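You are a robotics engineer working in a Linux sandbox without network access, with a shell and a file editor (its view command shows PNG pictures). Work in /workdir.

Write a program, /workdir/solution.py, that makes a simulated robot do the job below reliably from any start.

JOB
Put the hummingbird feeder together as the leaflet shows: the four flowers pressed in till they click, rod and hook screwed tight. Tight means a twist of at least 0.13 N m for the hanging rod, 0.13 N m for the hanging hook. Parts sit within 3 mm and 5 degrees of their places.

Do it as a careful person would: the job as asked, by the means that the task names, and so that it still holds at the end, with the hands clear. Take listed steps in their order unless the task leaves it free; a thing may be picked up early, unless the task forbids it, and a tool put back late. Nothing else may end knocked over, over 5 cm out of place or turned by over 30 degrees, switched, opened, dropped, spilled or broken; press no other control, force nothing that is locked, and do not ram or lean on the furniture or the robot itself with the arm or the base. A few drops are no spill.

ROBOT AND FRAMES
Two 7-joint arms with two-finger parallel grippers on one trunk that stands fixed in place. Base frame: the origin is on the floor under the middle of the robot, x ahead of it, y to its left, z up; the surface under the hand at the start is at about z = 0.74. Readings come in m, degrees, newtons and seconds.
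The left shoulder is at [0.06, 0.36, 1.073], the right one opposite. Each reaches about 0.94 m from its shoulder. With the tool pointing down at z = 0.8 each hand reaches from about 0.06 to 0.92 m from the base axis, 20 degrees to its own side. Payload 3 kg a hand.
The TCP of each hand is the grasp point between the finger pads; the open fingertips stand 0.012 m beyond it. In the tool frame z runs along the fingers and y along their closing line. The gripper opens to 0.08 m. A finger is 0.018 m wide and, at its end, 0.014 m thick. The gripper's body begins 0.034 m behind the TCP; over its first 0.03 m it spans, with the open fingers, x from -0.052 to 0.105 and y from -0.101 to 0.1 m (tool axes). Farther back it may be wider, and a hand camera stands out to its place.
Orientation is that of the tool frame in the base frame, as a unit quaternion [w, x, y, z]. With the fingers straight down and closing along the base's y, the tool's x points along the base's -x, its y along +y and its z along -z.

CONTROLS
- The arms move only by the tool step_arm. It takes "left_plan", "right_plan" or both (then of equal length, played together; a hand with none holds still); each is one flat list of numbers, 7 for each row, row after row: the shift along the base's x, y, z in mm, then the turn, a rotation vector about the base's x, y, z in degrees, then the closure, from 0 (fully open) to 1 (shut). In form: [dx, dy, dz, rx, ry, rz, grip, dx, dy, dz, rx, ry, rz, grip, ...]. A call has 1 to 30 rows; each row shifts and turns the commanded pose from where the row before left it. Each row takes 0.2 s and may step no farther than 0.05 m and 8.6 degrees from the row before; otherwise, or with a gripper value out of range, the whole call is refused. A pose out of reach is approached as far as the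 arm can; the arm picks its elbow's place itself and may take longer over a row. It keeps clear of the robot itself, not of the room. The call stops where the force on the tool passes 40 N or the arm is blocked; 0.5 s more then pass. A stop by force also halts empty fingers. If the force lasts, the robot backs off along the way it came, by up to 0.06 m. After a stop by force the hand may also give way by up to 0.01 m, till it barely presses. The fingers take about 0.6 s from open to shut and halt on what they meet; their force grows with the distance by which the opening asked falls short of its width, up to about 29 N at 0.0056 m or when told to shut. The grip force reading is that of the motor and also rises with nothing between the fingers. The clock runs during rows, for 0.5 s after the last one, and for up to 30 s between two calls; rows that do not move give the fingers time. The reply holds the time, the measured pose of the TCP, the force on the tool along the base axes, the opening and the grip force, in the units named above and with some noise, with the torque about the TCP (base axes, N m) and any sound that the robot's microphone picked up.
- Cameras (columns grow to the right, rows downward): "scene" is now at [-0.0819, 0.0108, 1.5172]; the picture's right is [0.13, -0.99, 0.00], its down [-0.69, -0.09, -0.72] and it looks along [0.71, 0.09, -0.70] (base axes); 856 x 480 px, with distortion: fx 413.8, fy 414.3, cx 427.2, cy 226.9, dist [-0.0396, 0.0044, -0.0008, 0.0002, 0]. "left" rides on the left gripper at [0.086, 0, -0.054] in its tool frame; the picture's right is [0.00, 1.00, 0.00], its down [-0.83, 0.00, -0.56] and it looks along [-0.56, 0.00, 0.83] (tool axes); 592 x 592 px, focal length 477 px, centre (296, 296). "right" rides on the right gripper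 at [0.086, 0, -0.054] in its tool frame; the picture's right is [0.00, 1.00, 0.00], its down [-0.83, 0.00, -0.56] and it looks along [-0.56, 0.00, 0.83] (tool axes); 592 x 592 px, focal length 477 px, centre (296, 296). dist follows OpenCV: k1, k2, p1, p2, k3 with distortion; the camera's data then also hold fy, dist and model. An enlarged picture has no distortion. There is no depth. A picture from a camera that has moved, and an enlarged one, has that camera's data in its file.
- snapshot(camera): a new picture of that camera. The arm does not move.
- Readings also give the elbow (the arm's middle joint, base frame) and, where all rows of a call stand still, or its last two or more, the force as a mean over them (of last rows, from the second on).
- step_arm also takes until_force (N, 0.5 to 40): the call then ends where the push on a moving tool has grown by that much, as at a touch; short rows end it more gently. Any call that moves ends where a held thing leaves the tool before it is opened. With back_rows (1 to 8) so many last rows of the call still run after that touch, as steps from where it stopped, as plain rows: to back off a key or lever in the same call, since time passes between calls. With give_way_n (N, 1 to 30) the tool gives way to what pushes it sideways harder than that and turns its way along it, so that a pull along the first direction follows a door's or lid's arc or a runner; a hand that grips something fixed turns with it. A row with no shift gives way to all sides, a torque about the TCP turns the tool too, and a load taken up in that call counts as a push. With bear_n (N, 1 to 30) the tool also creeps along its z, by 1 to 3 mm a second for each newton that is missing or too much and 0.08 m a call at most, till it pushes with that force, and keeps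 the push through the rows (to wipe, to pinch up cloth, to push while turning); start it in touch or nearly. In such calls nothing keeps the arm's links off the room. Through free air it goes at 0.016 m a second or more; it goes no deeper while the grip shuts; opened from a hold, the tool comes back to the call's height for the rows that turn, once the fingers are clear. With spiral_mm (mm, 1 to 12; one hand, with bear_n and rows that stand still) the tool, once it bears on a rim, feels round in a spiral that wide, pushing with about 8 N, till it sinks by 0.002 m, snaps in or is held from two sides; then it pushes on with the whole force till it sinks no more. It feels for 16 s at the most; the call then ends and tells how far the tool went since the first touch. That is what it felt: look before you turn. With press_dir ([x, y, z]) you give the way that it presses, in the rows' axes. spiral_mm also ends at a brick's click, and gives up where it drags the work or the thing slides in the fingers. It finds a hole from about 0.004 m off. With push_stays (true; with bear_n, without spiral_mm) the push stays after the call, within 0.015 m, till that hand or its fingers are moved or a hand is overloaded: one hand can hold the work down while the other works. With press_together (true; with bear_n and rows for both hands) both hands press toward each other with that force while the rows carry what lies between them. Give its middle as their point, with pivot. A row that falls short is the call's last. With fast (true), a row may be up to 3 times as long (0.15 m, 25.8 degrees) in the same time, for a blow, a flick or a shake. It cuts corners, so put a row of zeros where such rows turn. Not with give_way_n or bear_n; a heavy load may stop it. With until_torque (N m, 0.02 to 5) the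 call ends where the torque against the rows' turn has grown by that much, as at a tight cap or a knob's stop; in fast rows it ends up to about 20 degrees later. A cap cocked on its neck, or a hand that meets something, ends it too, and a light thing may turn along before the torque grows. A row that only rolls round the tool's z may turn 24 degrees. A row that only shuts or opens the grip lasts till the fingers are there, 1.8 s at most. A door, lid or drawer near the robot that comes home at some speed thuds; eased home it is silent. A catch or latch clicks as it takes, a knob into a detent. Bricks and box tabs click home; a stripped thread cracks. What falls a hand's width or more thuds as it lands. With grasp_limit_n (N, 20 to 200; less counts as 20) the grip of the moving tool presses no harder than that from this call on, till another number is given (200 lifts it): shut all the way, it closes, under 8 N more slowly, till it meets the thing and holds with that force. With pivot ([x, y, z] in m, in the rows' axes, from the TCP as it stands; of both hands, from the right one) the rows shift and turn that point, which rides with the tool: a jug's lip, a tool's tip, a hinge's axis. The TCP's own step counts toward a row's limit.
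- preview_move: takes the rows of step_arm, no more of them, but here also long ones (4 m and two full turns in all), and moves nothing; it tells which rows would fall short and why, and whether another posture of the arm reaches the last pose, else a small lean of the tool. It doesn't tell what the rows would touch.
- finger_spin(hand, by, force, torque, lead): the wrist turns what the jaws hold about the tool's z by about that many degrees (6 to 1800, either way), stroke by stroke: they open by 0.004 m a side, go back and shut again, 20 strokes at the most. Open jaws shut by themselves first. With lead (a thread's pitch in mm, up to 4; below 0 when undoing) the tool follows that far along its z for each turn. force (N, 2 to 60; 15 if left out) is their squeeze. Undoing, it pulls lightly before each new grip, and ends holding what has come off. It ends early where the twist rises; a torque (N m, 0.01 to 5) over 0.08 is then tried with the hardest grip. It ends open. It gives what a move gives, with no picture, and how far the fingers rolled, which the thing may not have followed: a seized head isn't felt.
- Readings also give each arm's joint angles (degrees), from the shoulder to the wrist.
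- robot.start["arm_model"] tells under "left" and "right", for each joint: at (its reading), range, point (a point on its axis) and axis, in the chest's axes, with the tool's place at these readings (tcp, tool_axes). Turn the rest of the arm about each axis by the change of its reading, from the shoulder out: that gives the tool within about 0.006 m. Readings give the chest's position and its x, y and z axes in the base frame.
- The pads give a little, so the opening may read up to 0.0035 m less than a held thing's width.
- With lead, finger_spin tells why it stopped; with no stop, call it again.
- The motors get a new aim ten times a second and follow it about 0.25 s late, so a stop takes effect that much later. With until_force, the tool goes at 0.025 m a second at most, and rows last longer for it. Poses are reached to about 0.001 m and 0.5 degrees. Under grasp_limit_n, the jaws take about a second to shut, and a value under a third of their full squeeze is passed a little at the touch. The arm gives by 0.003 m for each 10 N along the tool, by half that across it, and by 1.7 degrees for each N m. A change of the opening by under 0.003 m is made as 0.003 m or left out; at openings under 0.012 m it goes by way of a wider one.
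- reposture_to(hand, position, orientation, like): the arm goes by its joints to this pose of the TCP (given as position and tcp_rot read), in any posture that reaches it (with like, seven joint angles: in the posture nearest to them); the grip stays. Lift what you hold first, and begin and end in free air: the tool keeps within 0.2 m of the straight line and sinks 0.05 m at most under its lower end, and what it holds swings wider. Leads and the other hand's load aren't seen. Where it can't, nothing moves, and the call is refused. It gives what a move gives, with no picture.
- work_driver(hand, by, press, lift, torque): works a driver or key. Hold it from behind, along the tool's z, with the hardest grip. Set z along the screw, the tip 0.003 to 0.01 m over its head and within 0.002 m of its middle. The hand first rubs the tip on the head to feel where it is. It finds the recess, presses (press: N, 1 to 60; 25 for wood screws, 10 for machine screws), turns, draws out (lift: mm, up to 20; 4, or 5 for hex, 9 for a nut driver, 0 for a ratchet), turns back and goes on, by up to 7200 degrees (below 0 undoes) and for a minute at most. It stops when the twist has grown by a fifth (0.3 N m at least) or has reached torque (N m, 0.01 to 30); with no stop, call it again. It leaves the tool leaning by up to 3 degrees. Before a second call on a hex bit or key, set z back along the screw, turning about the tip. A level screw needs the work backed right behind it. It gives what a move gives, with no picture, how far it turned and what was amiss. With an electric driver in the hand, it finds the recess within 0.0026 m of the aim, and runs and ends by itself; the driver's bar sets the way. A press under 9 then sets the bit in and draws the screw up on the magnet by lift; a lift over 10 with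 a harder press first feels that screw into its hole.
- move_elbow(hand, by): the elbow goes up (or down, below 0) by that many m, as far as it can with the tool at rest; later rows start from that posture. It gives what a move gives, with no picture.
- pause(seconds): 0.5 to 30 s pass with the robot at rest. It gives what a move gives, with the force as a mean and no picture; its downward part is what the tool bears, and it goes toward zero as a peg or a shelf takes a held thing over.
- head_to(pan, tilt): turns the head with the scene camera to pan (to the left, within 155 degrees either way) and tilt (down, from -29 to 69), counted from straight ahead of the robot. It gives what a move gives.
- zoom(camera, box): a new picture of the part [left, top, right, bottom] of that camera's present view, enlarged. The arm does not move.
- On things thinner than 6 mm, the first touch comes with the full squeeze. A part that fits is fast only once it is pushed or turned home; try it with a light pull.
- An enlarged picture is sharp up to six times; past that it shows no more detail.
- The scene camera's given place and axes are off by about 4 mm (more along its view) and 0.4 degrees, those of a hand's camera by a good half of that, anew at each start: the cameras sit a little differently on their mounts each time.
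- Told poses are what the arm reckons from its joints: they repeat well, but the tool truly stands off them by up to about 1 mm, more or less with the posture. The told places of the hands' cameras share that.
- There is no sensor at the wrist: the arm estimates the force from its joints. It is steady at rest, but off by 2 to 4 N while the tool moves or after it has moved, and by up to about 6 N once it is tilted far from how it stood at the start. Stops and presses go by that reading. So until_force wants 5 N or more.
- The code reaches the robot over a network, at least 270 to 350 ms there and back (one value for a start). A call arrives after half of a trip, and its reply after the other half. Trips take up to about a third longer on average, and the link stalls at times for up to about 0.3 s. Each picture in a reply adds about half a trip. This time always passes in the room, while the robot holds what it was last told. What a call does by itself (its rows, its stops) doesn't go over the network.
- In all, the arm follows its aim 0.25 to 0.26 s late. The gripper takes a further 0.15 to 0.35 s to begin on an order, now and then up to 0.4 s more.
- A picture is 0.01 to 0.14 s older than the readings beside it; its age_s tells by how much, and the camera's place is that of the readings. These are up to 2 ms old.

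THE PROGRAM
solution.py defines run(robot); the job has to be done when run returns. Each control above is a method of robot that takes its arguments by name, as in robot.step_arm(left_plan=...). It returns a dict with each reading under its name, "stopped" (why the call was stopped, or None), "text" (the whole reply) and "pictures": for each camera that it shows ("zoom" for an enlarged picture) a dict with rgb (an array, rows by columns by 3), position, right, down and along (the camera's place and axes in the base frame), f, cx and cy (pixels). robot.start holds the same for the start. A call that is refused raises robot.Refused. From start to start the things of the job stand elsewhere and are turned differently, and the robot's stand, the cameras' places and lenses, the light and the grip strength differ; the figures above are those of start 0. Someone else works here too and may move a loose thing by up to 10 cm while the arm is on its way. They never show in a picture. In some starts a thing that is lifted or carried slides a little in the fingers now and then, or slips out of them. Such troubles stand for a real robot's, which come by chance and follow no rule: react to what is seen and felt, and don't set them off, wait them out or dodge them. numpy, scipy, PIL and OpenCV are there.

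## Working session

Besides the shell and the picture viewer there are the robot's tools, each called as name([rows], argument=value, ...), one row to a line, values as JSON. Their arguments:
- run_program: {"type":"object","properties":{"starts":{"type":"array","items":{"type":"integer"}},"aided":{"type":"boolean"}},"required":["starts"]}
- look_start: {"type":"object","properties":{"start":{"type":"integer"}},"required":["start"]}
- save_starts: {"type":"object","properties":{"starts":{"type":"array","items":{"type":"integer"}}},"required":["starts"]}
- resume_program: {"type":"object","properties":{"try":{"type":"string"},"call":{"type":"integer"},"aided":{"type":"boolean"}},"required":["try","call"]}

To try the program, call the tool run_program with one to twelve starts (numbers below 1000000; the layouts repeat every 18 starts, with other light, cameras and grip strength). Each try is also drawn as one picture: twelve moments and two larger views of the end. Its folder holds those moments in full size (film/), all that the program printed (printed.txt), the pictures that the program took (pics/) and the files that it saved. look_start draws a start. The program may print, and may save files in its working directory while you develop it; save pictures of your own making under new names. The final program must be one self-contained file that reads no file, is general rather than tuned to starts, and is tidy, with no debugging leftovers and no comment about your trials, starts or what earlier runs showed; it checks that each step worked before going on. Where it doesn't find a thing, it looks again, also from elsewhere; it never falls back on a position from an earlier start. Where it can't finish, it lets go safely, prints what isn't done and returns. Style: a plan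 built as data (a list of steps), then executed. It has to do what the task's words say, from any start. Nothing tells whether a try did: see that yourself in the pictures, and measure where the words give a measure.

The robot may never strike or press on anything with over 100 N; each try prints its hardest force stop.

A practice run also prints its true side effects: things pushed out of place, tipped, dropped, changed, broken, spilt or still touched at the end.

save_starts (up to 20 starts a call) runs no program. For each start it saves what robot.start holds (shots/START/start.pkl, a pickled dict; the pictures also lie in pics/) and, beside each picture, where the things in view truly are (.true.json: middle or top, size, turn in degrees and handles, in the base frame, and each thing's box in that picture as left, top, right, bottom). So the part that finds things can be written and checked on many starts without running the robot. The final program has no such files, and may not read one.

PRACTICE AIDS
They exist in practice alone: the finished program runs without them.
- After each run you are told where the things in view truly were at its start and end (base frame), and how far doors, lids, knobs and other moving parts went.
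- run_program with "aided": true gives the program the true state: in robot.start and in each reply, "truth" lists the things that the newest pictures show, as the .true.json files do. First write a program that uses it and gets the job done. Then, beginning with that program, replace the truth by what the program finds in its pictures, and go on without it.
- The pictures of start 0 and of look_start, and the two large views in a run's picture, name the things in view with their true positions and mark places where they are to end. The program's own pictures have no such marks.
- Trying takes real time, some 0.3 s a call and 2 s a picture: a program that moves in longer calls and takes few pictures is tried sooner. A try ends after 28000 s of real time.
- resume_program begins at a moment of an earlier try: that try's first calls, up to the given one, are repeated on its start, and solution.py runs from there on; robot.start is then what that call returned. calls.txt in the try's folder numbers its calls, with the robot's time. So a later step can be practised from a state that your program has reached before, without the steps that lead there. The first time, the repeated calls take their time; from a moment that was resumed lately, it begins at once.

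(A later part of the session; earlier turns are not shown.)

```bash
cd /workdir; cat dev/p1_basics.py dev/p2_shapes.py
```

```text
"""Assembles the hummingbird feeder: dish, cover, four flowers, rod, ant moat, hook."""
import copy
from collections import namedtuple
from functools import cached_property

import cv2
import numpy as np
from scipy import ndimage
from scipy.spatial import ConvexHull
from scipy.spatial.distance import cdist
from scipy.spatial.transform import Rotation as Rot

MM = 0.001
TABLE = 0.74
HANDS = ("left", "right")
X, Y, UP = np.eye(3)
DOWN = np.diag([-1., 1., -1.])


class Trouble(Exception):
    """A step did not work out."""


class Refusal(Trouble):
    """The robot did not accept a call."""


# ---------------------------------------------------------------- poses

def unit(v):
    return v / (np.linalg.norm(v, axis=-1, keepdims=True) + 1e-12)


def norm(v):
    return np.linalg.norm(v, axis=-1)


def turn(axis, degrees):
    return Rot.from_rotvec(np.multiply.outer(np.radians(degrees), axis)).as_matrix()


def angle(a, b):
    return np.degrees(np.arccos(np.clip(np.sum(unit(a) * unit(b), -1), -1, 1)))


def heading(v):
    return np.degrees(np.arctan2(v[..., 1], v[..., 0]))


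def wrapped(degrees, period=360):
    return (degrees + period / 2) % period - period / 2


def swing(a, b):
    """The shortest turn that brings direction a onto b."""
    axis = np.cross(a, b)
    return turn(unit(axis if norm(axis) > 1e-9 else np.cross(a, [.6, .8, .01])), angle(a, b))


def pose(p=(0, 0, 0), R=np.eye(3)):
    p, R = np.asarray(p, float), np.asarray(R, float)
    T = np.zeros(np.broadcast_shapes(p.shape[:-1], R.shape[:-2]) + (4, 4))
    T[..., :3, :3], T[..., :3, 3], T[..., 3, 3] = R, p, 1
    return T


def place(T):
    return T[..., :3, 3]


def axes(T):
    return T[..., :3, :3]


def axis(T):
    return T[..., :3, 2]


def inverse(T):
    return np.linalg.inv(T)


def carry(T, points):
    """Points given in the frame T, in the frame that T is given in."""
    points = np.asarray(points, float)
    if points.ndim == 1:
        return axes(T) @ points + place(T)
    return points @ np.swapaxes(axes(T), -1, -2) + place(T)[..., None, :]


def shifted(T, by):
    return pose(place(T) + by, axes(T))


def turned(T, R, about):
    return pose(about + (R @ (place(T) - about)[..., None])[..., 0], R @ axes(T))


def upright(T):
    return pose(place(T), swing(axis(T), UP) @ axes(T))


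def difference(a, b):
    """The shift (m) and the turn (rotation vector, degrees) from pose a to pose b."""
    return place(b) - place(a), Rot.from_matrix(axes(b) @ np.swapaxes(axes(a), -1, -2)).as_rotvec(degrees=True)


def skew(v):
    v = np.asarray(v, float)
    k = np.zeros(v.shape[:-1] + (3, 3))
    k[..., 0, 1], k[..., 0, 2], k[..., 1, 2] = -v[..., 2], v[..., 1], -v[..., 0]
    return k - np.swapaxes(k, -1, -2)


# ---------------------------------------------------------------- the parts, in mm, each standing on its own z axis

def circle(radius, z, centre=(0, 0), n=32):
    a = np.linspace(0, 2 * np.pi, n, endpoint=False)
    return np.c_[centre[0] + radius * np.cos(a), centre[1] + radius * np.sin(a), np.full(n, float(z))]


def lathe(*profile, centre=(0, 0), n=32):
    """A convex body of revolution from (radius, height) pairs."""
    return np.vstack([circle(r, z, centre, n) for r, z in profile])


def block(x, y, z):
    return np.array([(a, b, c) for a in x for b in y for c in z], float)


def wire(path, radius):
    """Convex pieces of a round wire along a path."""
    path = np.asarray(path, float)
    along = unit(np.gradient(path, axis=0))
    rings = [p + circle(radius, 0, n=10) @ swing(UP, t).T for p, t in zip(path, along)]
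    return [np.vstack(pair) for pair in zip(rings, rings[1:])]


def around(points, count):
    return [np.asarray(points, float) @ turn(UP, a).T for a in np.arange(count) * 360 / count]


def hole(radius, z, centre=(0, 0), feature="dark"):
    """The rim of a hole as a mark: points, outward directions, the way they face, feature."""
    return circle(radius, z, centre, 40), circle(1, 0, n=40), UP, feature


def line(start, end, outward, feature):
    return np.linspace(start, end, 24), np.tile(outward, (24, 1)), None, feature


def skin(piece, density):
    """Points strewn over the surface of a convex piece, `density` to the square metre."""
    faces = piece[ConvexHull(piece).simplices]
    areas = norm(np.cross(faces[:, 1] - faces[:, 0], faces[:, 2] - faces[:, 0])) / 2
    chance = np.random.default_rng(0)
    picked = chance.choice(len(faces), int(areas.sum() * density) + 1, p=areas / areas.sum())
    return np.einsum("nk,nkj->nj", chance.dirichlet((1, 1, 1), len(picked)), faces[picked])


def thinned(points, spacing):
    return points[np.unique(np.round(points / spacing), axis=0, return_index=True)[1]]


class Shape:
    """Convex pieces that make up the outline, plus marks: further edges at which a feature drops.

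    `repeat` is the turn about its axis after which it looks the same (0: any).
    """

    def __init__(self, name, colour, repeat, pieces, marks=()):
        self.name, self.colour, self.repeat = name, colour, repeat
        self.pieces = [np.asarray(p, float) * MM for p in pieces]
        self.marks = [(points * MM, *rest) for points, *rest in marks]
        self.corners = np.vstack(self.pieces or [mark[0] for mark in self.marks])
        self.height = self.corners[:, 2].max()
        self.middle = UP * self.height / 2
        self.radius = norm(self.corners - self.middle).max()

    @cached_property
    def cloud(self):
        return thinned(np.vstack([self.corners, *(skin(piece, 1e6) for piece in self.pieces)]), 2 * MM)

    @cached_property
    def sparse(self):
        return thinned(self.cloud, 8 * MM)


def flower_shape():
    petal = np.vstack([circle(7.9, 12.8, (8.7, 0), 20), circle(2, 11, (6, 0), 8)])
    return Shape("flower", "yellow", 60, [lathe((8, 8.7), (8, 21.7), (6.7, 23)),
                                          lathe((3.55, 0), (4.4, 1.5), (4.4, 8.7)), *around(petal, 6)], [hole(3, 23)])


def rod_shape():
    return Shape("rod", "yellow", 0, [lathe((10.85, 0), (10.85, 2.7), (6.4, 5.6)), lathe((6.4, 5.6), (6.4, 14.5), (2.7, 19)),
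                                      lathe((2.7, 19), (2.7, 127.8), (2, 129)),
                                      lathe((9.3, 75.9), (10.3, 76.9), (10.3, 93.1), (9.3, 94.1))])


def hook_shape():
    a = np.radians(np.linspace(-49, 172, 11))
    loop = np.c_[15 * np.cos(a), 0 * a, 43 + 15 * np.sin(a)]
    path = [(0, 0, 18), (0, 0, 24), *loop, (loop[-1, 0], 0, 40.4)]
    return Shape("hook", "yellow", 360, [lathe((9.9, 0), (10.9, 1), (10.9, 13), (9.9, 14), (2.5, 18)), *wire(path, 2)])


def moat_shape():
    return Shape("moat", "red", 0, [lathe((21.2, 0), (23.65, 2.15), (25.15, 21), n=48), lathe((6.5, 0), (6.5, 24))],
                 [hole(3.5, 24), hole(22.85, 21)])


def cover_shape():
    perch = circle(93, 17, n=48)
    spokes = around(wire([(74, 0, 7.1), (93, 0, 17)], 1.8)[0] @ turn(UP, 45).T, 4)
    return Shape("cover", "red", 90, [lathe((78, 0), (78, 7.5), (14.5, 14), n=64), lathe((14.5, 12), (14.5, 23), (13.5, 24)),
                                      *wire(np.vstack([perch, perch[:1]]), 2.45), *spokes],
                 [hole(4.55, 10.1, port, "dull") for port in PORTS])


def dish_shape():
    return Shape("dish", "pale", 0, [lathe((57.5, 0), (66.2, 5.1), (73.1, 19.5), (74.1, 34), n=64),
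                                     lathe((6.75, 0), (6.75, 52), (4.75, 54)),
                                     lathe((2.9, 54), (2.9, 64))])


def board_shape():
    rims = [*around(block((-110, 110), (75, 80), (0, 14)), 2), *around(block((105, 110), (-80, 80), (0, 14)), 2)]
    pins = [lathe((2.3, 8), (2.3, top), centre=(x, 32), n=8) for x, top in ((-62, 26), (0, 20), (68, 20))]
    return Shape("board", "wood", 360, [block((-110, 110), (-80, 80), (0, 8)), *rims, block((-100, 100), (-50, -26), (8, 21)), *pins],
                 [hole(4.8, 21, (x, -38)) for x in (-75, -25, 25, 75)])


def pads_shape(opening):
    marks = []
    for side in (-1, 1):
        def at(x, y, z):
            return x, side * (opening / MM / 2 + y), z
        marks += [line(at(7.5, 2, 10.5), at(7.5, 8, 10.5), UP, "pad"), line(at(-9, 2, -5.1), at(-9, 6, -5.1), -X, "pad"),
                  line(at(8.6, 9.3, -4), at(8.6, 9.3, 8), side * Y, "dark"),
                  line(at(7, 8.25, -5.1), at(-7, 8.25, -5.1), side * Y, "dark")]
    return Shape("pads", None, 360, [], marks)


PORTS = around((52, 0, 1.9), 4)
FLOWER, ROD, HOOK, MOAT = flower_shape(), rod_shape(), hook_shape(), moat_shape()
COVER, DISH, BOARD = cover_shape(), dish_shape(), board_shape()
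```

```bash
cd /workdir; cat dev/p3_vision.py
```

```text
# ---------------------------------------------------------------- pictures and model fitting

TABLE_HUE = np.array([1.37, 1, 0.75])


class View:
    """A picture, the pose of its camera (right, down, along) and what screens things from it."""

    def __init__(self, picture, camera, screens=(), balance=1.):
        self.camera, self.screens = camera, list(screens)
        self.rgb, self.f = picture["rgb"] * np.float32(balance), picture["f"]
        self.centre = np.array([picture["cx"], picture["cy"]]) - 0.5
        self.size = np.array(self.rgb.shape[1::-1])
        self.features, self.nearest, self.cell = {}, None, 1

    @property
    def eye(self):
        return place(self.camera)

    def moved(self, shift):
        view = copy.copy(self)
        view.camera = shifted(self.camera, shift)
        return view

    def depth(self, points):
        return (points - self.eye) @ axis(self.camera)

    def project(self, points):
        local = (points - self.eye) @ axes(self.camera)
        return self.centre + self.f * local[..., :2] / np.maximum(local[..., 2:], 0.01)

    def inside(self, uv, margin=2):
        return np.all((uv >= margin) & (uv <= self.size - 1 - margin), -1)

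    def among(self, things, colour, point):
        """This view with other things in it: they screen what lies behind them, and blur outlines of their own colour."""
        view = copy.copy(self)
        view.cell = max(2., 2.5 * MM * self.f / max(self.depth(point), 0.03))
        view.nearest = np.full((2, *np.int32(self.size // view.cell + 1)), 9., np.float32)
        for thing in things:
            points = thing.cloud
            uv = self.project(points)
            keep = self.inside(uv, 0)
            cells, depth = tuple(np.int32(uv[keep] // view.cell).T), self.depth(points[keep])
            np.minimum.at(view.nearest[0], cells, depth)
            np.minimum.at(view.nearest[1], cells, depth * (thing.shape.colour != colour))
        return view

    def hidden(self, points, outline=True, behind=9 * MM):
        """Which points lie outside the picture, behind another thing, or behind a box of a gripper."""
        uv = self.project(points)
        hidden = ~self.inside(uv, 3)
        if self.nearest is not None:
            cells = np.int32(np.clip(uv, 0, self.size - 1) // self.cell)
            hidden |= self.nearest[int(outline), cells[:, 0], cells[:, 1]] < self.depth(points) - behind
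        for frame, half in self.screens:
            hidden |= blocked(self.eye, points, frame, half)
        return hidden

    def feature(self, name):
        """A picture in which the named colour is high; about 1 on a part and 0 on the table."""
        if name not in self.features:
            r, g, b = cv2.split(cv2.GaussianBlur(self.rgb, (0, 0), 1.5 if name == "wood" else 0.8))
            if name == "yellow":
                value = (np.minimum(r, g) - b) / np.sqrt(g + b + 30) / 2.5 - 0.8
            elif name == "red":
                value = (r - 2 * g + b) / np.sqrt(r + g + 30) / 5 - 0.25
            elif name == "wood":
                value = np.minimum(np.log((g + 6) ** 2 / (r + 6) / (b + 6)) / 0.15 + 0.3, 1.3)
            elif name == "pale":
                value = np.log((b + 10) / (r + 10)) / 0.4 + np.log(b + 10) / 1.5 - 1.6
            elif name == "pad":
                value = np.log(b + 10) - 1.7 * np.log(r + 10)
            elif name == "dull":
                value = -np.log(np.maximum(r - g, 0) + 15)
            else:
                value = -np.log(r + g + b + 15)
            self.features[name] = value
        return self.features[name]

    def sample(self, picture, uv):
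        uv = uv.astype(np.float32)
        return cv2.remap(picture, uv[..., 0], uv[..., 1], cv2.INTER_LINEAR, borderMode=cv2.BORDER_REPLICATE)

    def shows(self, colour, spots):
        """How much of a colour shows at rows of points in space; not a number where they are hidden."""
        values = np.clip(self.sample(self.feature(colour), self.project(spots)), 0, 0.6)
        return np.where(self.hidden(spots.reshape(-1, 3)).reshape(values.shape), np.nan, values)

    def mask(self, colour, grown):
        """Where the picture has that colour, grown by so many pixels."""
        return cv2.dilate(np.uint8(self.feature(colour) > 0.33), disc(grown))


def disc(radius):
    return cv2.getStructuringElement(cv2.MORPH_ELLIPSE, (2 * int(round(radius)) + 1,) * 2)


def blocked(eye, points, frame, half):
    """Which lines of sight pass through a box."""
    start, way = carry(inverse(frame), eye), (points - eye) @ axes(frame)
    way[np.abs(way) < 1e-9] = 1e-9
    a, b = (-half - start) / way, (half - start) / way
    enter, leave = np.minimum(a, b).max(1), np.maximum(a, b).min(1)
    return (enter < leave) & (enter > 0) & (enter < 1)


def silhouette(shape, T, view):
    """The mask that a shape covers, and the hull of each piece (corners in space, corners in the picture)."""
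    mask, hulls = np.zeros(view.size[::-1], np.uint8), []
    for piece in shape.pieces:
        points = carry(T, piece)
        uv = np.clip(view.project(points), -9000, 9000)
        order = cv2.convexHull(uv.astype(np.float32), returnPoints=False)[:, 0]
        cv2.fillConvexPoly(mask, np.round(uv[order] * 16).astype(np.int32), 1, cv2.LINE_8, 4)
        hulls.append((points[order], uv[order]))
    return mask, hulls


def along_loop(points, uv, spacing):
    """Evenly spaced points of a closed convex line, with their outward normals in the picture."""
    steps = np.roll(uv, -1, 0) - uv
    lengths = norm(steps) + 1e-9
    ends = np.cumsum(lengths)
    at = np.arange(spacing / 2, ends[-1], max(spacing, ends[-1] / 600))
    i = np.searchsorted(ends, at)
    share = ((at - ends[i]) / lengths[i] + 1)[:, None]
    normals = unit(steps[i][:, ::-1] * [1, -1])
    normals *= np.sign(np.sum(normals * (uv[i] - uv.mean(0))))
    return points[i] + share * (np.roll(points, -1, 0) - points)[i], normals


def edges(shape, T, view):
    """The visible edges of a shape as (points, normals, feature)."""
    groups = []
    if shape.pieces:
        mask, hulls = silhouette(shape, T, view)
        spacing = np.clip(np.sqrt(mask.sum()) / 40, 2, 7)
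        points, normals = map(np.vstack, zip(*(along_loop(*hull, spacing) for hull in hulls)))
        beyond = np.clip(np.round(view.project(points) + 2 * normals).astype(int), 0, view.size - 1)
        free = mask[beyond[:, 1], beyond[:, 0]] == 0
        groups.append((points[free], normals[free], shape.colour))
    for points, outward, facing, feature in shape.marks:
        points = carry(T, points)
        if facing is None or unit(view.eye - points[0]) @ axes(T) @ facing > 0.3:
            uv = view.project(points)
            normals = unit(np.gradient(uv, axis=0)[:, ::-1] * [1, -1])
            out = view.project(points + outward @ axes(T).T * MM) - uv
            groups.append((points, normals * np.sign(np.sum(normals * out, 1, keepdims=True)), feature))
    for points, normals, feature in groups:
        keep = ~view.hidden(points, feature == shape.colour)
        if keep.any():
            yield points[keep], normals[keep], feature


def find_edges(view, feature, uv, normals, reach):
    """How far along each normal the feature drops (pixels), and how clearly."""
    step = max(0.7, reach / 10)
    at = np.arange(-14, 15) * step
    values = view.sample(view.feature(feature), uv[:, None] + at[:, None] * normals[:, None])
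    if feature in ("yellow", "red"):
        values = np.tanh(1.5 * (values - 0.4)) / 1.5
    kernel = np.array([.25, .4, .35, 0, -.35, -.4, -.25])
    drop = np.lib.stride_tricks.sliding_window_view(values, 7, axis=1) @ kernel
    at = at[3:-3]
    best = np.argmax((drop * np.exp(-0.5 * (at / (9 * step)) ** 2))[:, 1:-1], 1) + 1
    rows = np.arange(len(uv))
    a, b, c = drop[rows, best - 1], drop[rows, best], drop[rows, best + 1]
    fraction = np.clip((a - c) / (2 * np.minimum(a - 2 * b + c, -1e-6)), -1, 1)
    return at[best] + fraction * step, np.clip((b - 0.06) / 0.2, 0, 1)


def match(shape, T, view, reach):
    """Edge points of the shape, the direction in space that each one measures, its miss (m), its clearness."""
    found = []
    for points, normals, feature in edges(shape, T, view):
        uv, scale = view.project(points), view.depth(points) / view.f
        offset, clear = find_edges(view, feature, uv, normals, reach / scale.mean())
        slope = np.sum(normals * (uv - view.centre), 1) / view.f
        found.append((points, np.c_[normals, -slope] @ axes(view.camera).T, offset * scale, clear))
    return [np.concatenate(column) for column in zip(*found)]


Fit = namedtuple("Fit", "pose score support views")
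FREE = (10, 10, 10, 30, 30, 30)
STANDING = (10, 10, 0.1, 0.1, 0.1, 30)
FINE = (4, 3, 2, 1.5, 1, 0.7, 0.7)
COARSE = (10, 7, 5, 3, 2, 1.5, 1.5)


def fit_together(shapes, starts, view_sets, doubts, reaches=FINE, slack=1.):
    """Refines the poses of shapes on their edges in the same views. A doubt (mm, degrees) ties each to its start.

    Each camera may be off by `slack` (mm); the views come back with that taken out.
    The score is the share of the visible outline that lies on a clear edge; the support is hits less misses.
    """
    poses, own = list(starts), 6 * len(shapes)
    offsets = np.zeros((len(view_sets[0]), 3))
    spread = np.r_[np.ravel(np.multiply(doubts, [MM] * 3 + [np.radians(1)] * 3)),
                   np.repeat(np.broadcast_to(slack, len(offsets)), 3) * MM]
    for reach in np.array(reaches) * MM:
        middles = [carry(T, shape.middle) for shape, T in zip(shapes, poses)]
        back = [np.r_[carry(start, shape.middle) - middle, np.radians(difference(T, start)[1])]
                for shape, start, T, middle in zip(shapes, starts, poses, middles)]
        H, g, hits = np.diag(spread ** -2), np.r_[np.ravel(back), -offsets.ravel()] / spread ** 2, [[] for _ in shapes]
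        for k, i in np.ndindex(len(shapes), len(offsets)):
            view = view_sets[k][i].moved(offsets[i])
            found = match(shapes[k], poses[k], view, reach)
            if not found or len(found[0]) < 20:
                continue
            points, way, miss, clear = found
            pixel = view.depth(middles[k]) / view.f
            weight = clear / (1 + (miss / max(0.35 * reach, pixel)) ** 2) ** 2
            weight *= 40 / max(len(miss), 80) / max(0.15 * MM, 0.15 * reach, pixel) ** 2
            J = np.zeros((len(way), len(g)))
            J[:, 6 * k:6 * k + 6] = np.c_[way, np.cross(points - middles[k], way)]
            J[:, own + 3 * i:own + 3 * i + 3] = -way
            H += J.T @ (J * weight[:, None])
            g += J.T @ (miss * weight)
            hits[k].extend(clear * (np.abs(miss) < max(0.5 * MM, 1.3 * pixel)))
        step = np.linalg.solve(H, g)
        poses = [shifted(turned(T, Rot.from_rotvec(by[3:]).as_matrix(), middle), by[:3])
                 for T, middle, by in zip(poses, middles, step[:own].reshape(-1, 6))]
        offsets = offsets + step[own:].reshape(-1, 3)
    return [Fit(T, sum(hit) / max(len(hit), 1), 2 * sum(hit) - len(hit) if hit else -np.inf,
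                [view.moved(by) for view, by in zip(views, offsets)]) for T, hit, views in zip(poses, hits, view_sets)]


def fit(shape, start, views, doubt=FREE, **options):
    return fit_together([shape], [start], [views], [doubt], **options)[0]


def best_fit(shape, starts, views, *how, **options):
    return max((fit(shape, start, views, *how, **options) for start in starts), key=lambda found: found.support)


# ---------------------------------------------------------------- finding parts whose place is not known

def grid(*spans):
    return np.stack(np.meshgrid(*spans, indexing="ij"), -1)


def flat_guesses(shape, views, centre, floor):
    """Poses of a big part that stands at a known height, from where its outline parts its colour from the rest."""
    step, plate = 3 * MM, shape.pieces[0]
    level = floor + plate[np.argmax(norm(plate[:, :2]) + 0.01 * plate[:, 2]), 2]
    spots = grid(np.arange(0.38, 1.05, step), centre[1] + np.arange(-0.42, 0.42, step), [level])[:, :, 0]
    picture = np.zeros(spots.shape[:2], np.float32)
    for view in views:
        values = view.sample(view.feature(shape.colour), view.project(spots))
        seen = ~view.hidden(spots.reshape(-1, 3)).reshape(values.shape)
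        picture += seen * np.clip(values - np.median(values[seen]), 0, 1)
    best = (-np.inf, None, None)
    for yaw in np.arange(0, 180 if shape is BOARD else 1, 3):
        outline = cv2.convexHull(np.int32(np.round((plate @ turn(UP, yaw).T)[:, 1::-1] / step) + 55))
        mask = cv2.fillConvexPoly(np.zeros((111, 111), np.float32), outline, 1)
        inner, outer = mask - cv2.erode(mask, disc(6)), cv2.dilate(mask, disc(4)) - mask
        response = cv2.filter2D(picture, -1, inner / inner.sum() - outer / outer.sum(), borderType=cv2.BORDER_CONSTANT)
        if response.max() > best[0]:
            best = response.max(), spots.reshape(-1, 3)[np.argmax(response)], yaw
    spins = {BOARD: (0, 180), COVER: range(0, 90, 10)}.get(shape, (0,))
    return [pose([*best[1][:2], floor], turn(UP, best[2] + spin)) for spin in spins]


def lumps(colour, views, centre, known):
    """Point sets in space that have the colour in all views and belong to no known thing; tall or big ones first."""
    spots = grid(np.arange(0.44, 0.97, 4 * MM), centre[1] + np.arange(-0.36, 0.36, 4 * MM), np.arange(TABLE + 2 * MM, 0.89, 4 * MM))
    full = np.ones(spots.shape[:3], bool)
    for view in views:
        mask = view.mask(colour, 2)
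        for thing in known:
            if thing.shape.colour == colour:
                mask &= 1 - cv2.dilate(silhouette(thing.shape, thing.pose, view)[0], disc(5))
        uv = np.int32(np.clip(view.project(spots[full]) + 0.5, 0, view.size - 1))
        full[full] = (mask[uv[:, 1], uv[:, 0]] > 0) & view.inside(uv)
    labels = ndimage.label(full, np.ones((3, 3, 3)))[0]
    found = [spots[box][labels[box] == i + 1] for i, box in enumerate(ndimage.find_objects(labels))]
    found = [p for p in found if len(p) > 40 and p[:, 2].min() < TABLE + 0.07 and np.ptp(p, axis=0).max() < 0.19]
    return sorted(found, key=lambda p: (np.ptp(p[:, 2]) < 0.1, p[:, 2].min() > TABLE + 0.02, -len(p)))


def orientations(shape):
    """Orientations that cover all the ways in which a shape may lie."""
    count = 1200 if shape is ROD else 400
    z = np.linspace(1, -1, count)
    ways = turn(UP, np.arange(count) * 137.508) @ turn(Y, np.degrees(np.arccos(z)))
    return (ways[:, None] @ turn(UP, np.arange(0, max(shape.repeat, 1), 30))).reshape(-1, 3, 3)


def loose_guesses(shape, views, point, play=0.0225, count=8):
    """The poses near a point in which the shape covers most of its colour and least else, and by how much."""
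    cell, turns = 2.5 * MM, orientations(shape)
    half, slide = int(shape.radius / cell) + 1, int(play / cell)
    side, span = 2 * half + 1, np.arange(-half - slide, half + slide + 1) * cell
    points = thinned(shape.cloud - shape.middle, 2.2 * MM).astype(np.float32) / cell
    merit, frames, shifts = np.zeros(len(turns)), [], []
    for view in views:
        frame = (swing(axis(view.camera), point - view.eye) @ axes(view.camera))[:, :2]
        spots = point + grid(span, span) @ frame.T
        scale = view.f / view.depth(point)
        mask = cv2.blur(np.float32(view.mask(shape.colour, 1.1 * MM * scale)), (max(1, int(cell * scale)),) * 2)
        evidence = 1.7 * view.sample(mask, view.project(spots)) - 0.7
        evidence[view.hidden(spots.reshape(-1, 3), behind=0.03).reshape(evidence.shape)] = 0
        windows = np.lib.stride_tricks.sliding_window_view(evidence, (side, side)).reshape(-1, side * side)
        cells = np.int32(points @ np.float32(np.swapaxes(turns, 1, 2) @ frame) + half + 0.5)
        covered = np.zeros((len(turns), side * side), np.float32)
        np.put_along_axis(covered, cells[..., 0] * side + cells[..., 1], 1, 1)
        merits = covered @ windows.T
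        merit += merits.max(1)
        frames.append(frame.T)
        shifts.append((np.c_[np.divmod(merits.argmax(1), 2 * slide + 1)] - slide) * cell)
    frames, shifts = np.vstack(frames), np.hstack(shifts)
    offsets = shifts @ np.linalg.pinv(frames).T
    merit *= np.exp(-(norm(offsets @ frames.T - shifts) / (15 * MM)) ** 2)
    picked = []
    for i in np.argsort(-merit)[:300]:
        if len(picked) < count and all(angle(turns[i][:, 2], turns[j][:, 2]) > 15 or shape.repeat
                                       and angle(turns[i][:, 0], turns[j][:, 0]) > 20 for j in picked):
            picked.append(i)
    return merit.max(), [pose(point + offsets[i] - turns[i] @ shape.middle, turns[i]) for i in picked]


def recognise(shapes, views, point):
    """The thing of one of these shapes that lies near the point, or None."""
    guesses = {shape: loose_guesses(shape, views, point) for shape in shapes}
    for shape in sorted(guesses, key=lambda s: -guesses[s][0]):
        rough = [fit(shape, T, views, reaches=(5, 4, 3, 2, 1.5, 1)) for T in guesses[shape][1]]
        starts = [found.pose for found in sorted(rough, key=lambda found: -found.support)[:2]]
        if shape is FLOWER:
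            starts += [starts[0] @ pose(R=turn(UP, 30)), starts[0] @ pose(UP * 25.6 * MM, turn(X, 180))]
        if shape is MOAT:
            starts += [starts[0] @ pose(UP * 22 * MM, turn(X, 180))]
        found = best_fit(shape, starts, views)
        if found.score > 0.55 and in_view(shape, found):
            return Thing(shape, crossing(found, views))


def in_view(shape, found):
    """Whether most of a fitted shape lies within each of the pictures."""
    return all(view.inside(view.project(carry(found.pose, shape.sparse))).mean() > 0.7 for view in found.views)


def crossing(found, views):
    """A fitted pose, moved to where the lines of sight from the unmoved cameras cross."""
    sideways = [-np.linalg.matrix_power(skew(unit(place(found.pose) - view.eye)), 2) for view in views]
    misses = [part @ (view.eye - moved.eye) for part, view, moved in zip(sideways, views, found.views)]
    return shifted(found.pose, np.linalg.solve(sum(sideways), sum(misses)))


def near_edge(picture):
    """The x of the table's near edge: where its lit top begins in the scene camera's picture."""
    xs = np.arange(0.36, 0.6, 2 * MM)
    spots = grid(xs, np.linspace(-0.15, 0.35, 60), [TABLE])[:, :, 0]
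    local = (spots - picture["position"]) @ np.transpose([picture[way] for way in ("right", "down", "along")])
    uv = np.float32(picture["f"] * local[..., :2] / local[..., 2:] + [picture["cx"], picture["cy"]])
    red = np.log(cv2.remap(np.float32(picture["rgb"][..., 0]), uv[..., 0], uv[..., 1], cv2.INTER_LINEAR) + 10)
    return xs[np.argmax(np.median(red[3:] - red[:-3], 1)) + 2]


class Thing:
    def __init__(self, shape, T):
        self.shape, self.pose = shape, T

    @property
    def cloud(self):
        return carry(self.pose, self.shape.cloud)

    @property
    def middle(self):
        return carry(self.pose, self.shape.middle)
```

```bash
cd /workdir; cat dev/p4_arm.py dev/p5_hand.py
```

```text
# ---------------------------------------------------------------- arms

ELBOW_UP = np.array([0., 15., 0., 110., 0., 65., -45.])


class Arm:
    """Kinematics of one arm, for whole batches of postures (degrees)."""

    def __init__(self, model, chest):
        self.at = np.array(model["at"], float)
        self.low, self.high = np.array(model["range"], float).T
        self.points = np.array(model["point"], float) + chest
        self.ways = unit(np.array(model["axis"], float))
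        self.tool = pose(model["tcp"] + chest, Rot.from_matrix(np.transpose(model["tool_axes"])).as_matrix())

    def forward(self, q):
        """The tool's poses, and a point and the axis of every joint."""
        angles = np.radians(np.atleast_2d(q) - self.at)
        n = len(angles)
        R, t = np.tile(np.eye(3), (n, 1, 1)), np.zeros((n, 3))
        points, ways = np.zeros((n, 7, 3)), np.zeros((n, 7, 3))
        for j in range(7):
            points[:, j], ways[:, j] = R @ self.points[j] + t, R @ self.ways[j]
            k, a = skew(self.ways[j]), angles[:, j, None, None]
            R = R @ (np.eye(3) + np.sin(a) * k + (1 - np.cos(a)) * (k @ k))
            t = points[:, j] - R @ self.points[j]
        return pose(t, R) @ self.tool, points, ways

    def solve(self, goals, seed, style=None):
        """Postures near the seeds or the style that reach the goals, and their room to the joint limits (below 0: none)."""
        goals = np.reshape(goals, (-1, 4, 4))
        q = np.array(np.broadcast_to(seed, (len(goals), 7)), float)
        weight = np.array([1, 1, 1, .3, .3, .3])
        for rest in range(8 if style is None else 45, -1, -1):
            tool, points, ways = self.forward(q)
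            shift, spin = difference(tool, goals)
            error = np.hstack([shift, np.radians(spin)]) * weight
            J = np.swapaxes(np.concatenate([np.cross(ways, place(tool)[:, None] - points), ways], 2) * weight, 1, 2)
            Jt = np.swapaxes(J, 1, 2)
            back = Jt @ np.linalg.inv(J @ Jt + 2e-4 * np.eye(6))
            step = np.degrees(back @ error[..., None])[..., 0]
            if rest > 8:
                wish = (style - q) * [.02, 0, .08, 0, .05, 0, 0] + 0.5 * (np.clip(q, self.low + 25, self.high - 25) - q)
                step += wish - (back @ (J @ wish[..., None]))[..., 0]
            step *= np.minimum(1, 15 / (np.abs(step).max(1, keepdims=True) + 1e-9))
            q = np.clip(q + step, self.low + 1, self.high - 1)
        room = np.minimum(np.minimum(q - self.low, self.high - q).min(1), np.minimum(q[:, 3] - 25, q[:, 5] - 8))
        return q, np.where(norm(error) < 1.5 * MM, room, -1.)

    def postures(self, goals):
        """A posture with the elbow up for every goal, and its room."""
        goals = np.reshape(goals, (-1, 4, 4))
        best, room = np.tile(ELBOW_UP, (len(goals), 1)), np.full(len(goals), -1.)
        for roll in (-45., -150., 60.):
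            todo = np.flatnonzero(room < 20)
            if len(todo):
                q, new = self.solve(goals[todo], np.r_[ELBOW_UP[:6], roll], ELBOW_UP)
                better = new > room[todo]
                best[todo[better]], room[todo[better]] = q[better], new[better]
        return best, room

    def spare(self, q):
        """How far the wrist can still turn the tool clockwise."""
        return self.high[6] - q[6] if self.ways[6] @ axis(self.tool) > 0 else q[6] - self.low[6]

    def balls(self, q):
        """For every posture, balls (centre, radius) that cover upper arm, elbow, forearm and wrist."""
        _, p, way = self.forward(q)
        forearm = way[:, 4] * np.sign(np.sum(way[:, 4] * (p[:, 3] - p[:, 5]), 1, keepdims=True))
        parts = [*((p[:, 0] + share * (p[:, 2] - p[:, 0]), .07) for share in (.4, .7, 1)),
                 *((p[:, 5] + forearm * length, .075) for length in (.08, .15, .22, .29, .36)),
                 *((p[:, 3] + way[:, 3] * side, .065) for side in (-.06, .06)),
                 *((p[:, 5] + way[:, 5] * side, .058) for side in (-.07, 0, .07))]
        return np.stack([balls(centres, radius) for centres, radius in parts], 1)


def balls(centres, radius):
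    return np.c_[centres, np.full(len(centres), radius)]


def box(x, y, z):
    """Centre and half size of a box given by its spans in mm."""
    spans = np.array([x, y, z], float) * MM
    return spans.mean(1), np.abs(spans[:, 1] - spans[:, 0]) / 2


def box_around(points):
    return box(*np.c_[points.min(0), points.max(0)] / MM)


def gripper_boxes(opening, shut=None):
    """The gripper in its tool frame: pads, shanks, body, camera, wrist; with `shut`, all that it sweeps in closing so far."""
    inner, outer = np.array([opening if shut is None else shut, opening]) / MM / 2
    return [*(box((-9, 9), (s * inner, s * (outer + 14)), (-6, 12)) for s in (-1, 1)),
            *(box((-11, 11), (s * (inner + 7), s * (outer + 26)), (-34, -6)) for s in (-1, 1)),
            box((-23, 23), (-103, 103), (-60, -34)), box((-33, 33), (-105, 105), (-110, -55)),
            box((-53, -25), (-19, 19), (-86, -45)), box((70, 110), (-17, 17), (-84, -44)),
            box((25, 80), (-8, 8), (-105, -68)), box((-48, 48), (-48, 48), (-250, -100)),
            box((-48, 48), (-95, 95), (-160, -105))]


def box_points(boxes, spacing=1.):
    """Points on the faces of boxes; at the widest spacing, their corners."""
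    found = []
    for centre, half in boxes:
        shares = grid(*(np.linspace(-1, 1, int(2 * h / spacing) + 2) for h in half)).reshape(-1, 3)
        found.append(centre + half * shares[np.abs(shares).max(1) == 1])
    return np.vstack(found)


def box_gaps(poses, boxes, obstacles):
    """For every pose of a tool, the least distance from its boxes to any of the balls."""
    gaps = np.ones(len(poses))
    radii = np.float32(obstacles[:, 3])
    for first in range(0, len(poses) if len(obstacles) else 0, 40):
        batch = slice(first, first + 40)
        local = np.ascontiguousarray(np.moveaxis(carry(inverse(poses[batch]), obstacles[:, :3]), -1, 0), np.float32)
        nearest = np.inf
        for centre, half in boxes:
            squares = sum(np.maximum(np.abs(along - float(c)) - float(h), 0) ** 2 for along, c, h in zip(local, centre, half))
            nearest = np.minimum(nearest, squares)
        gaps[batch] = (np.sqrt(nearest) - radii).min(1)
    return gaps


def ball_gaps(sets, obstacles):
    """For every set of balls, its least distance to the obstacles."""
    return np.array([(cdist(own[:, :3], obstacles[:, :3]) - own[:, 3:] - obstacles[:, 3]).min() for own in sets])


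# ---------------------------------------------------------------- hands

CAMERA = pose([0.086, 0, -0.054], turn(Y, -34.15) @ turn(UP, 90))
FOCAL, PIXELS = 476.7, 592
WIDE = 0.08
STILL = (np.zeros(3), np.zeros(3))


def tool(azimuth, tilt=0.):
    """The tool pointing down with its camera toward an azimuth, then tilted so that the camera rises."""
    return turn(UP, np.add(azimuth, 180)) @ turn(Y, tilt) @ DOWN


def backed(T, by):
    return shifted(T, -axis(T) * by)


class Link:
    """The robot, its latest readings and what it has heard."""

    def __init__(self, robot):
        self.robot, self.state, self.heard = robot, dict(robot.start), ""

    def call(self, control, **arguments):
        try:
            reply = getattr(self.robot, control)(**arguments)
        except self.robot.Refused as refusal:
            raise Refusal(f"{control} was refused: {refusal}") from refusal
        self.state.update(reply)
        self.heard += "".join(line for line in reply["text"].splitlines() if "heard" in line)
        return reply


class Hand:
    """One arm with its gripper, its camera and the thing that it holds."""

    def __init__(self, link, name):
        self.link, self.name, self.side = link, name, 1 if name == "left" else -1
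        self.arm = Arm(link.state["arm_model"][name], np.array(link.state["chest position"]))
        self.mount, self.calibrated, self.balance = CAMERA, False, None
        self.closure = 1 - min(self.opening, WIDE) / WIDE
        self.load = self.hold = self.seat = self.taken = None

    def read(self, what):
        return np.array(self.link.state[f"{self.name}_{what}"], float)

    @property
    def pose(self):
        w, *xyz = self.read("tcp_rot")
        return pose(self.read("position"), Rot.from_quat([*xyz, w]).as_matrix())

    @property
    def joints(self):
        return self.read("joint angles")

    @property
    def opening(self):
        return float(self.read("opening"))

    @property
    def spare(self):
        return self.arm.spare(self.joints)

    @property
    def azimuth(self):
        return heading(axes(self.pose) @ X)

    def boxes(self):
        """The gripper and its load, in the tool frame."""
        load = [box_around(carry(self.seat, self.load.shape.corners))] if self.load else []
        return gripper_boxes(self.opening) + load

    def shell(self):
        """The gripper and its load as an obstacle."""
        return balls(carry(self.pose, box_points(self.boxes(), 0.014)), 2 * MM)

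    def links(self):
        return self.arm.balls(self.joints)[0]

    def screens(self):
        return [(self.pose @ pose(centre), half + 0.5 * MM) for centre, half in gripper_boxes(self.opening)]

    def follow(self, reply):
        """Keeps the load's pose up to date, and notices its loss."""
        if self.load:
            if self.opening < self.hold.least or "left the tool" in str(reply["stopped"]):
                lost, self.load = self.load, None
                raise Trouble(f"the {lost.shape.name} slipped out of the {self.name} hand")
            self.load.pose = self.pose @ self.seat
        return reply

    def rows(self, rows, **options):
        """Plays rows of (shift in m, turn in degrees) with the grip as it is."""
        for first in range(0, len(rows), 30):
            plan = [float(v) for shift, spin in rows[first:first + 30] for v in (*(shift / MM), *spin, self.closure)]
            reply = self.follow(self.link.call("step_arm", **{f"{self.name}_plan": plan}, **options))
            if reply["stopped"]:
                break
        return reply

    def step(self, shift, spin=(0, 0, 0), pace=0.025, **options):
        """A straight move; `pace` is the longest row."""
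        count = int(max(1, np.ceil(norm(shift) / pace), np.ceil(norm(spin) / 7)))
        return self.rows([(np.divide(shift, count), np.divide(spin, count))] * count + [STILL] * 2, **options)

    def move(self, T, **options):
        return self.step(*difference(self.pose, T), **options)

    def settle(self, T):
        """Moves to a pose in free air and trims what is left."""
        for _ in range(2):
            shift, spin = difference(self.pose, T)
            if (norm(shift) > 0.3 * MM or norm(spin) > 0.5) and self.step(shift, spin)["stopped"]:
                raise Trouble(f"the {self.name} hand met something on its way")

    def roll(self, degrees, about=None, first=None, **options):
        """Turns about the tool's axis or the vertical through a point (below 0: clockwise from above), after a first shift."""
        count = int(np.ceil(abs(degrees) / (23 if about is None else 8))) or 1
        arm = 0 * X if about is None else place(self.pose) - about
        shifts = np.diff(turn(UP, np.linspace(0, degrees, count + 1)) @ arm, axis=0)
        way = UP if about is not None else -axis(self.pose)
        lead = [] if first is None else [(first, 0 * X), STILL]
        return self.rows(lead + [(shift, way * degrees / count) for shift in shifts] + [STILL], **options)

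    def repose(self, T, q):
        x, y, z, w = Rot.from_matrix(axes(T)).as_quat()
        reply = self.follow(self.link.call("reposture_to", hand=self.name, position=place(T).tolist(),
                                           orientation=[float(v) for v in (w, x, y, z)], like=[float(v) for v in q]))
        if reply["stopped"]:
            raise Trouble(f"the {self.name} arm was stopped: {reply['stopped']}")

    def jaws(self, opening):
        self.load = None
        closure = float(np.clip(1 - opening / WIDE, 0, 1))
        if closure != self.closure:
            self.closure = closure
            self.rows([STILL])

    def take(self, thing, hold):
        """Shuts the jaws on a thing, which they bring to their middle."""
        self.jaws(0)
        if not hold.least < self.opening < hold.width + 3 * MM:
            raise Trouble(f"the {self.name} hand shut to {self.opening / MM:.1f} mm on the {thing.shape.name}")
        seat = inverse(self.pose) @ thing.pose
        self.load, self.hold, self.taken = thing, hold, axes(thing.pose)
        self.seat = shifted(seat, -Y * carry(seat, UP * hold.level)[1])

    def look(self, centre=None, radius=None):
        """A picture; with a centre, enlarged to show that much around it."""
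        camera = self.pose @ self.mount
        if centre is None:
            picture = self.link.call("snapshot", camera=self.name)["pictures"][self.name]
        else:
            local = carry(inverse(camera), centre)
            half = np.clip(FOCAL * radius * norm(local) / local[2] ** 2, 50, PIXELS / 2)
            middle = np.clip(PIXELS / 2 + FOCAL * local[:2] / local[2], half, PIXELS - half)
            corners = [int(round(v)) for v in (*(middle - half), *(middle + half))]
            picture = self.link.call("zoom", camera=self.name, box=corners)["pictures"]["zoom"]
        return View(picture, camera, self.screens()[:4], 1 if self.balance is None else self.balance)

    def nudged(self, T):
        """A pose, and that pose shifted a little to each side of the camera's view."""
        return [shifted(T, axes(self.pose @ self.mount) @ way * 4 * MM) for way in (0 * X, X, -X, Y, -Y)]

    def calibrate(self):
        """Finds how the camera sits on the gripper from the edges of the finger pads."""
        view, pads = self.look(), pads_shape(self.opening)
        view.screens = []
        best = max((fit(pads, T, [view], (5, 5, 5, .15, .15, .2)) for T in self.nudged(self.pose)), key=lambda found: found.score)
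        if best.score > 0.6:
            self.mount, self.calibrated = inverse(best.pose) @ view.camera, True

    def balance_colours(self):
        """Takes the camera's colour cast from a picture that the table fills."""
        picture = cv2.blur(self.look().rgb[:400], (5, 5)) + 1
        self.balance = TABLE_HUE / np.median((picture / picture[..., 1:2]).reshape(-1, 3), 0)
```

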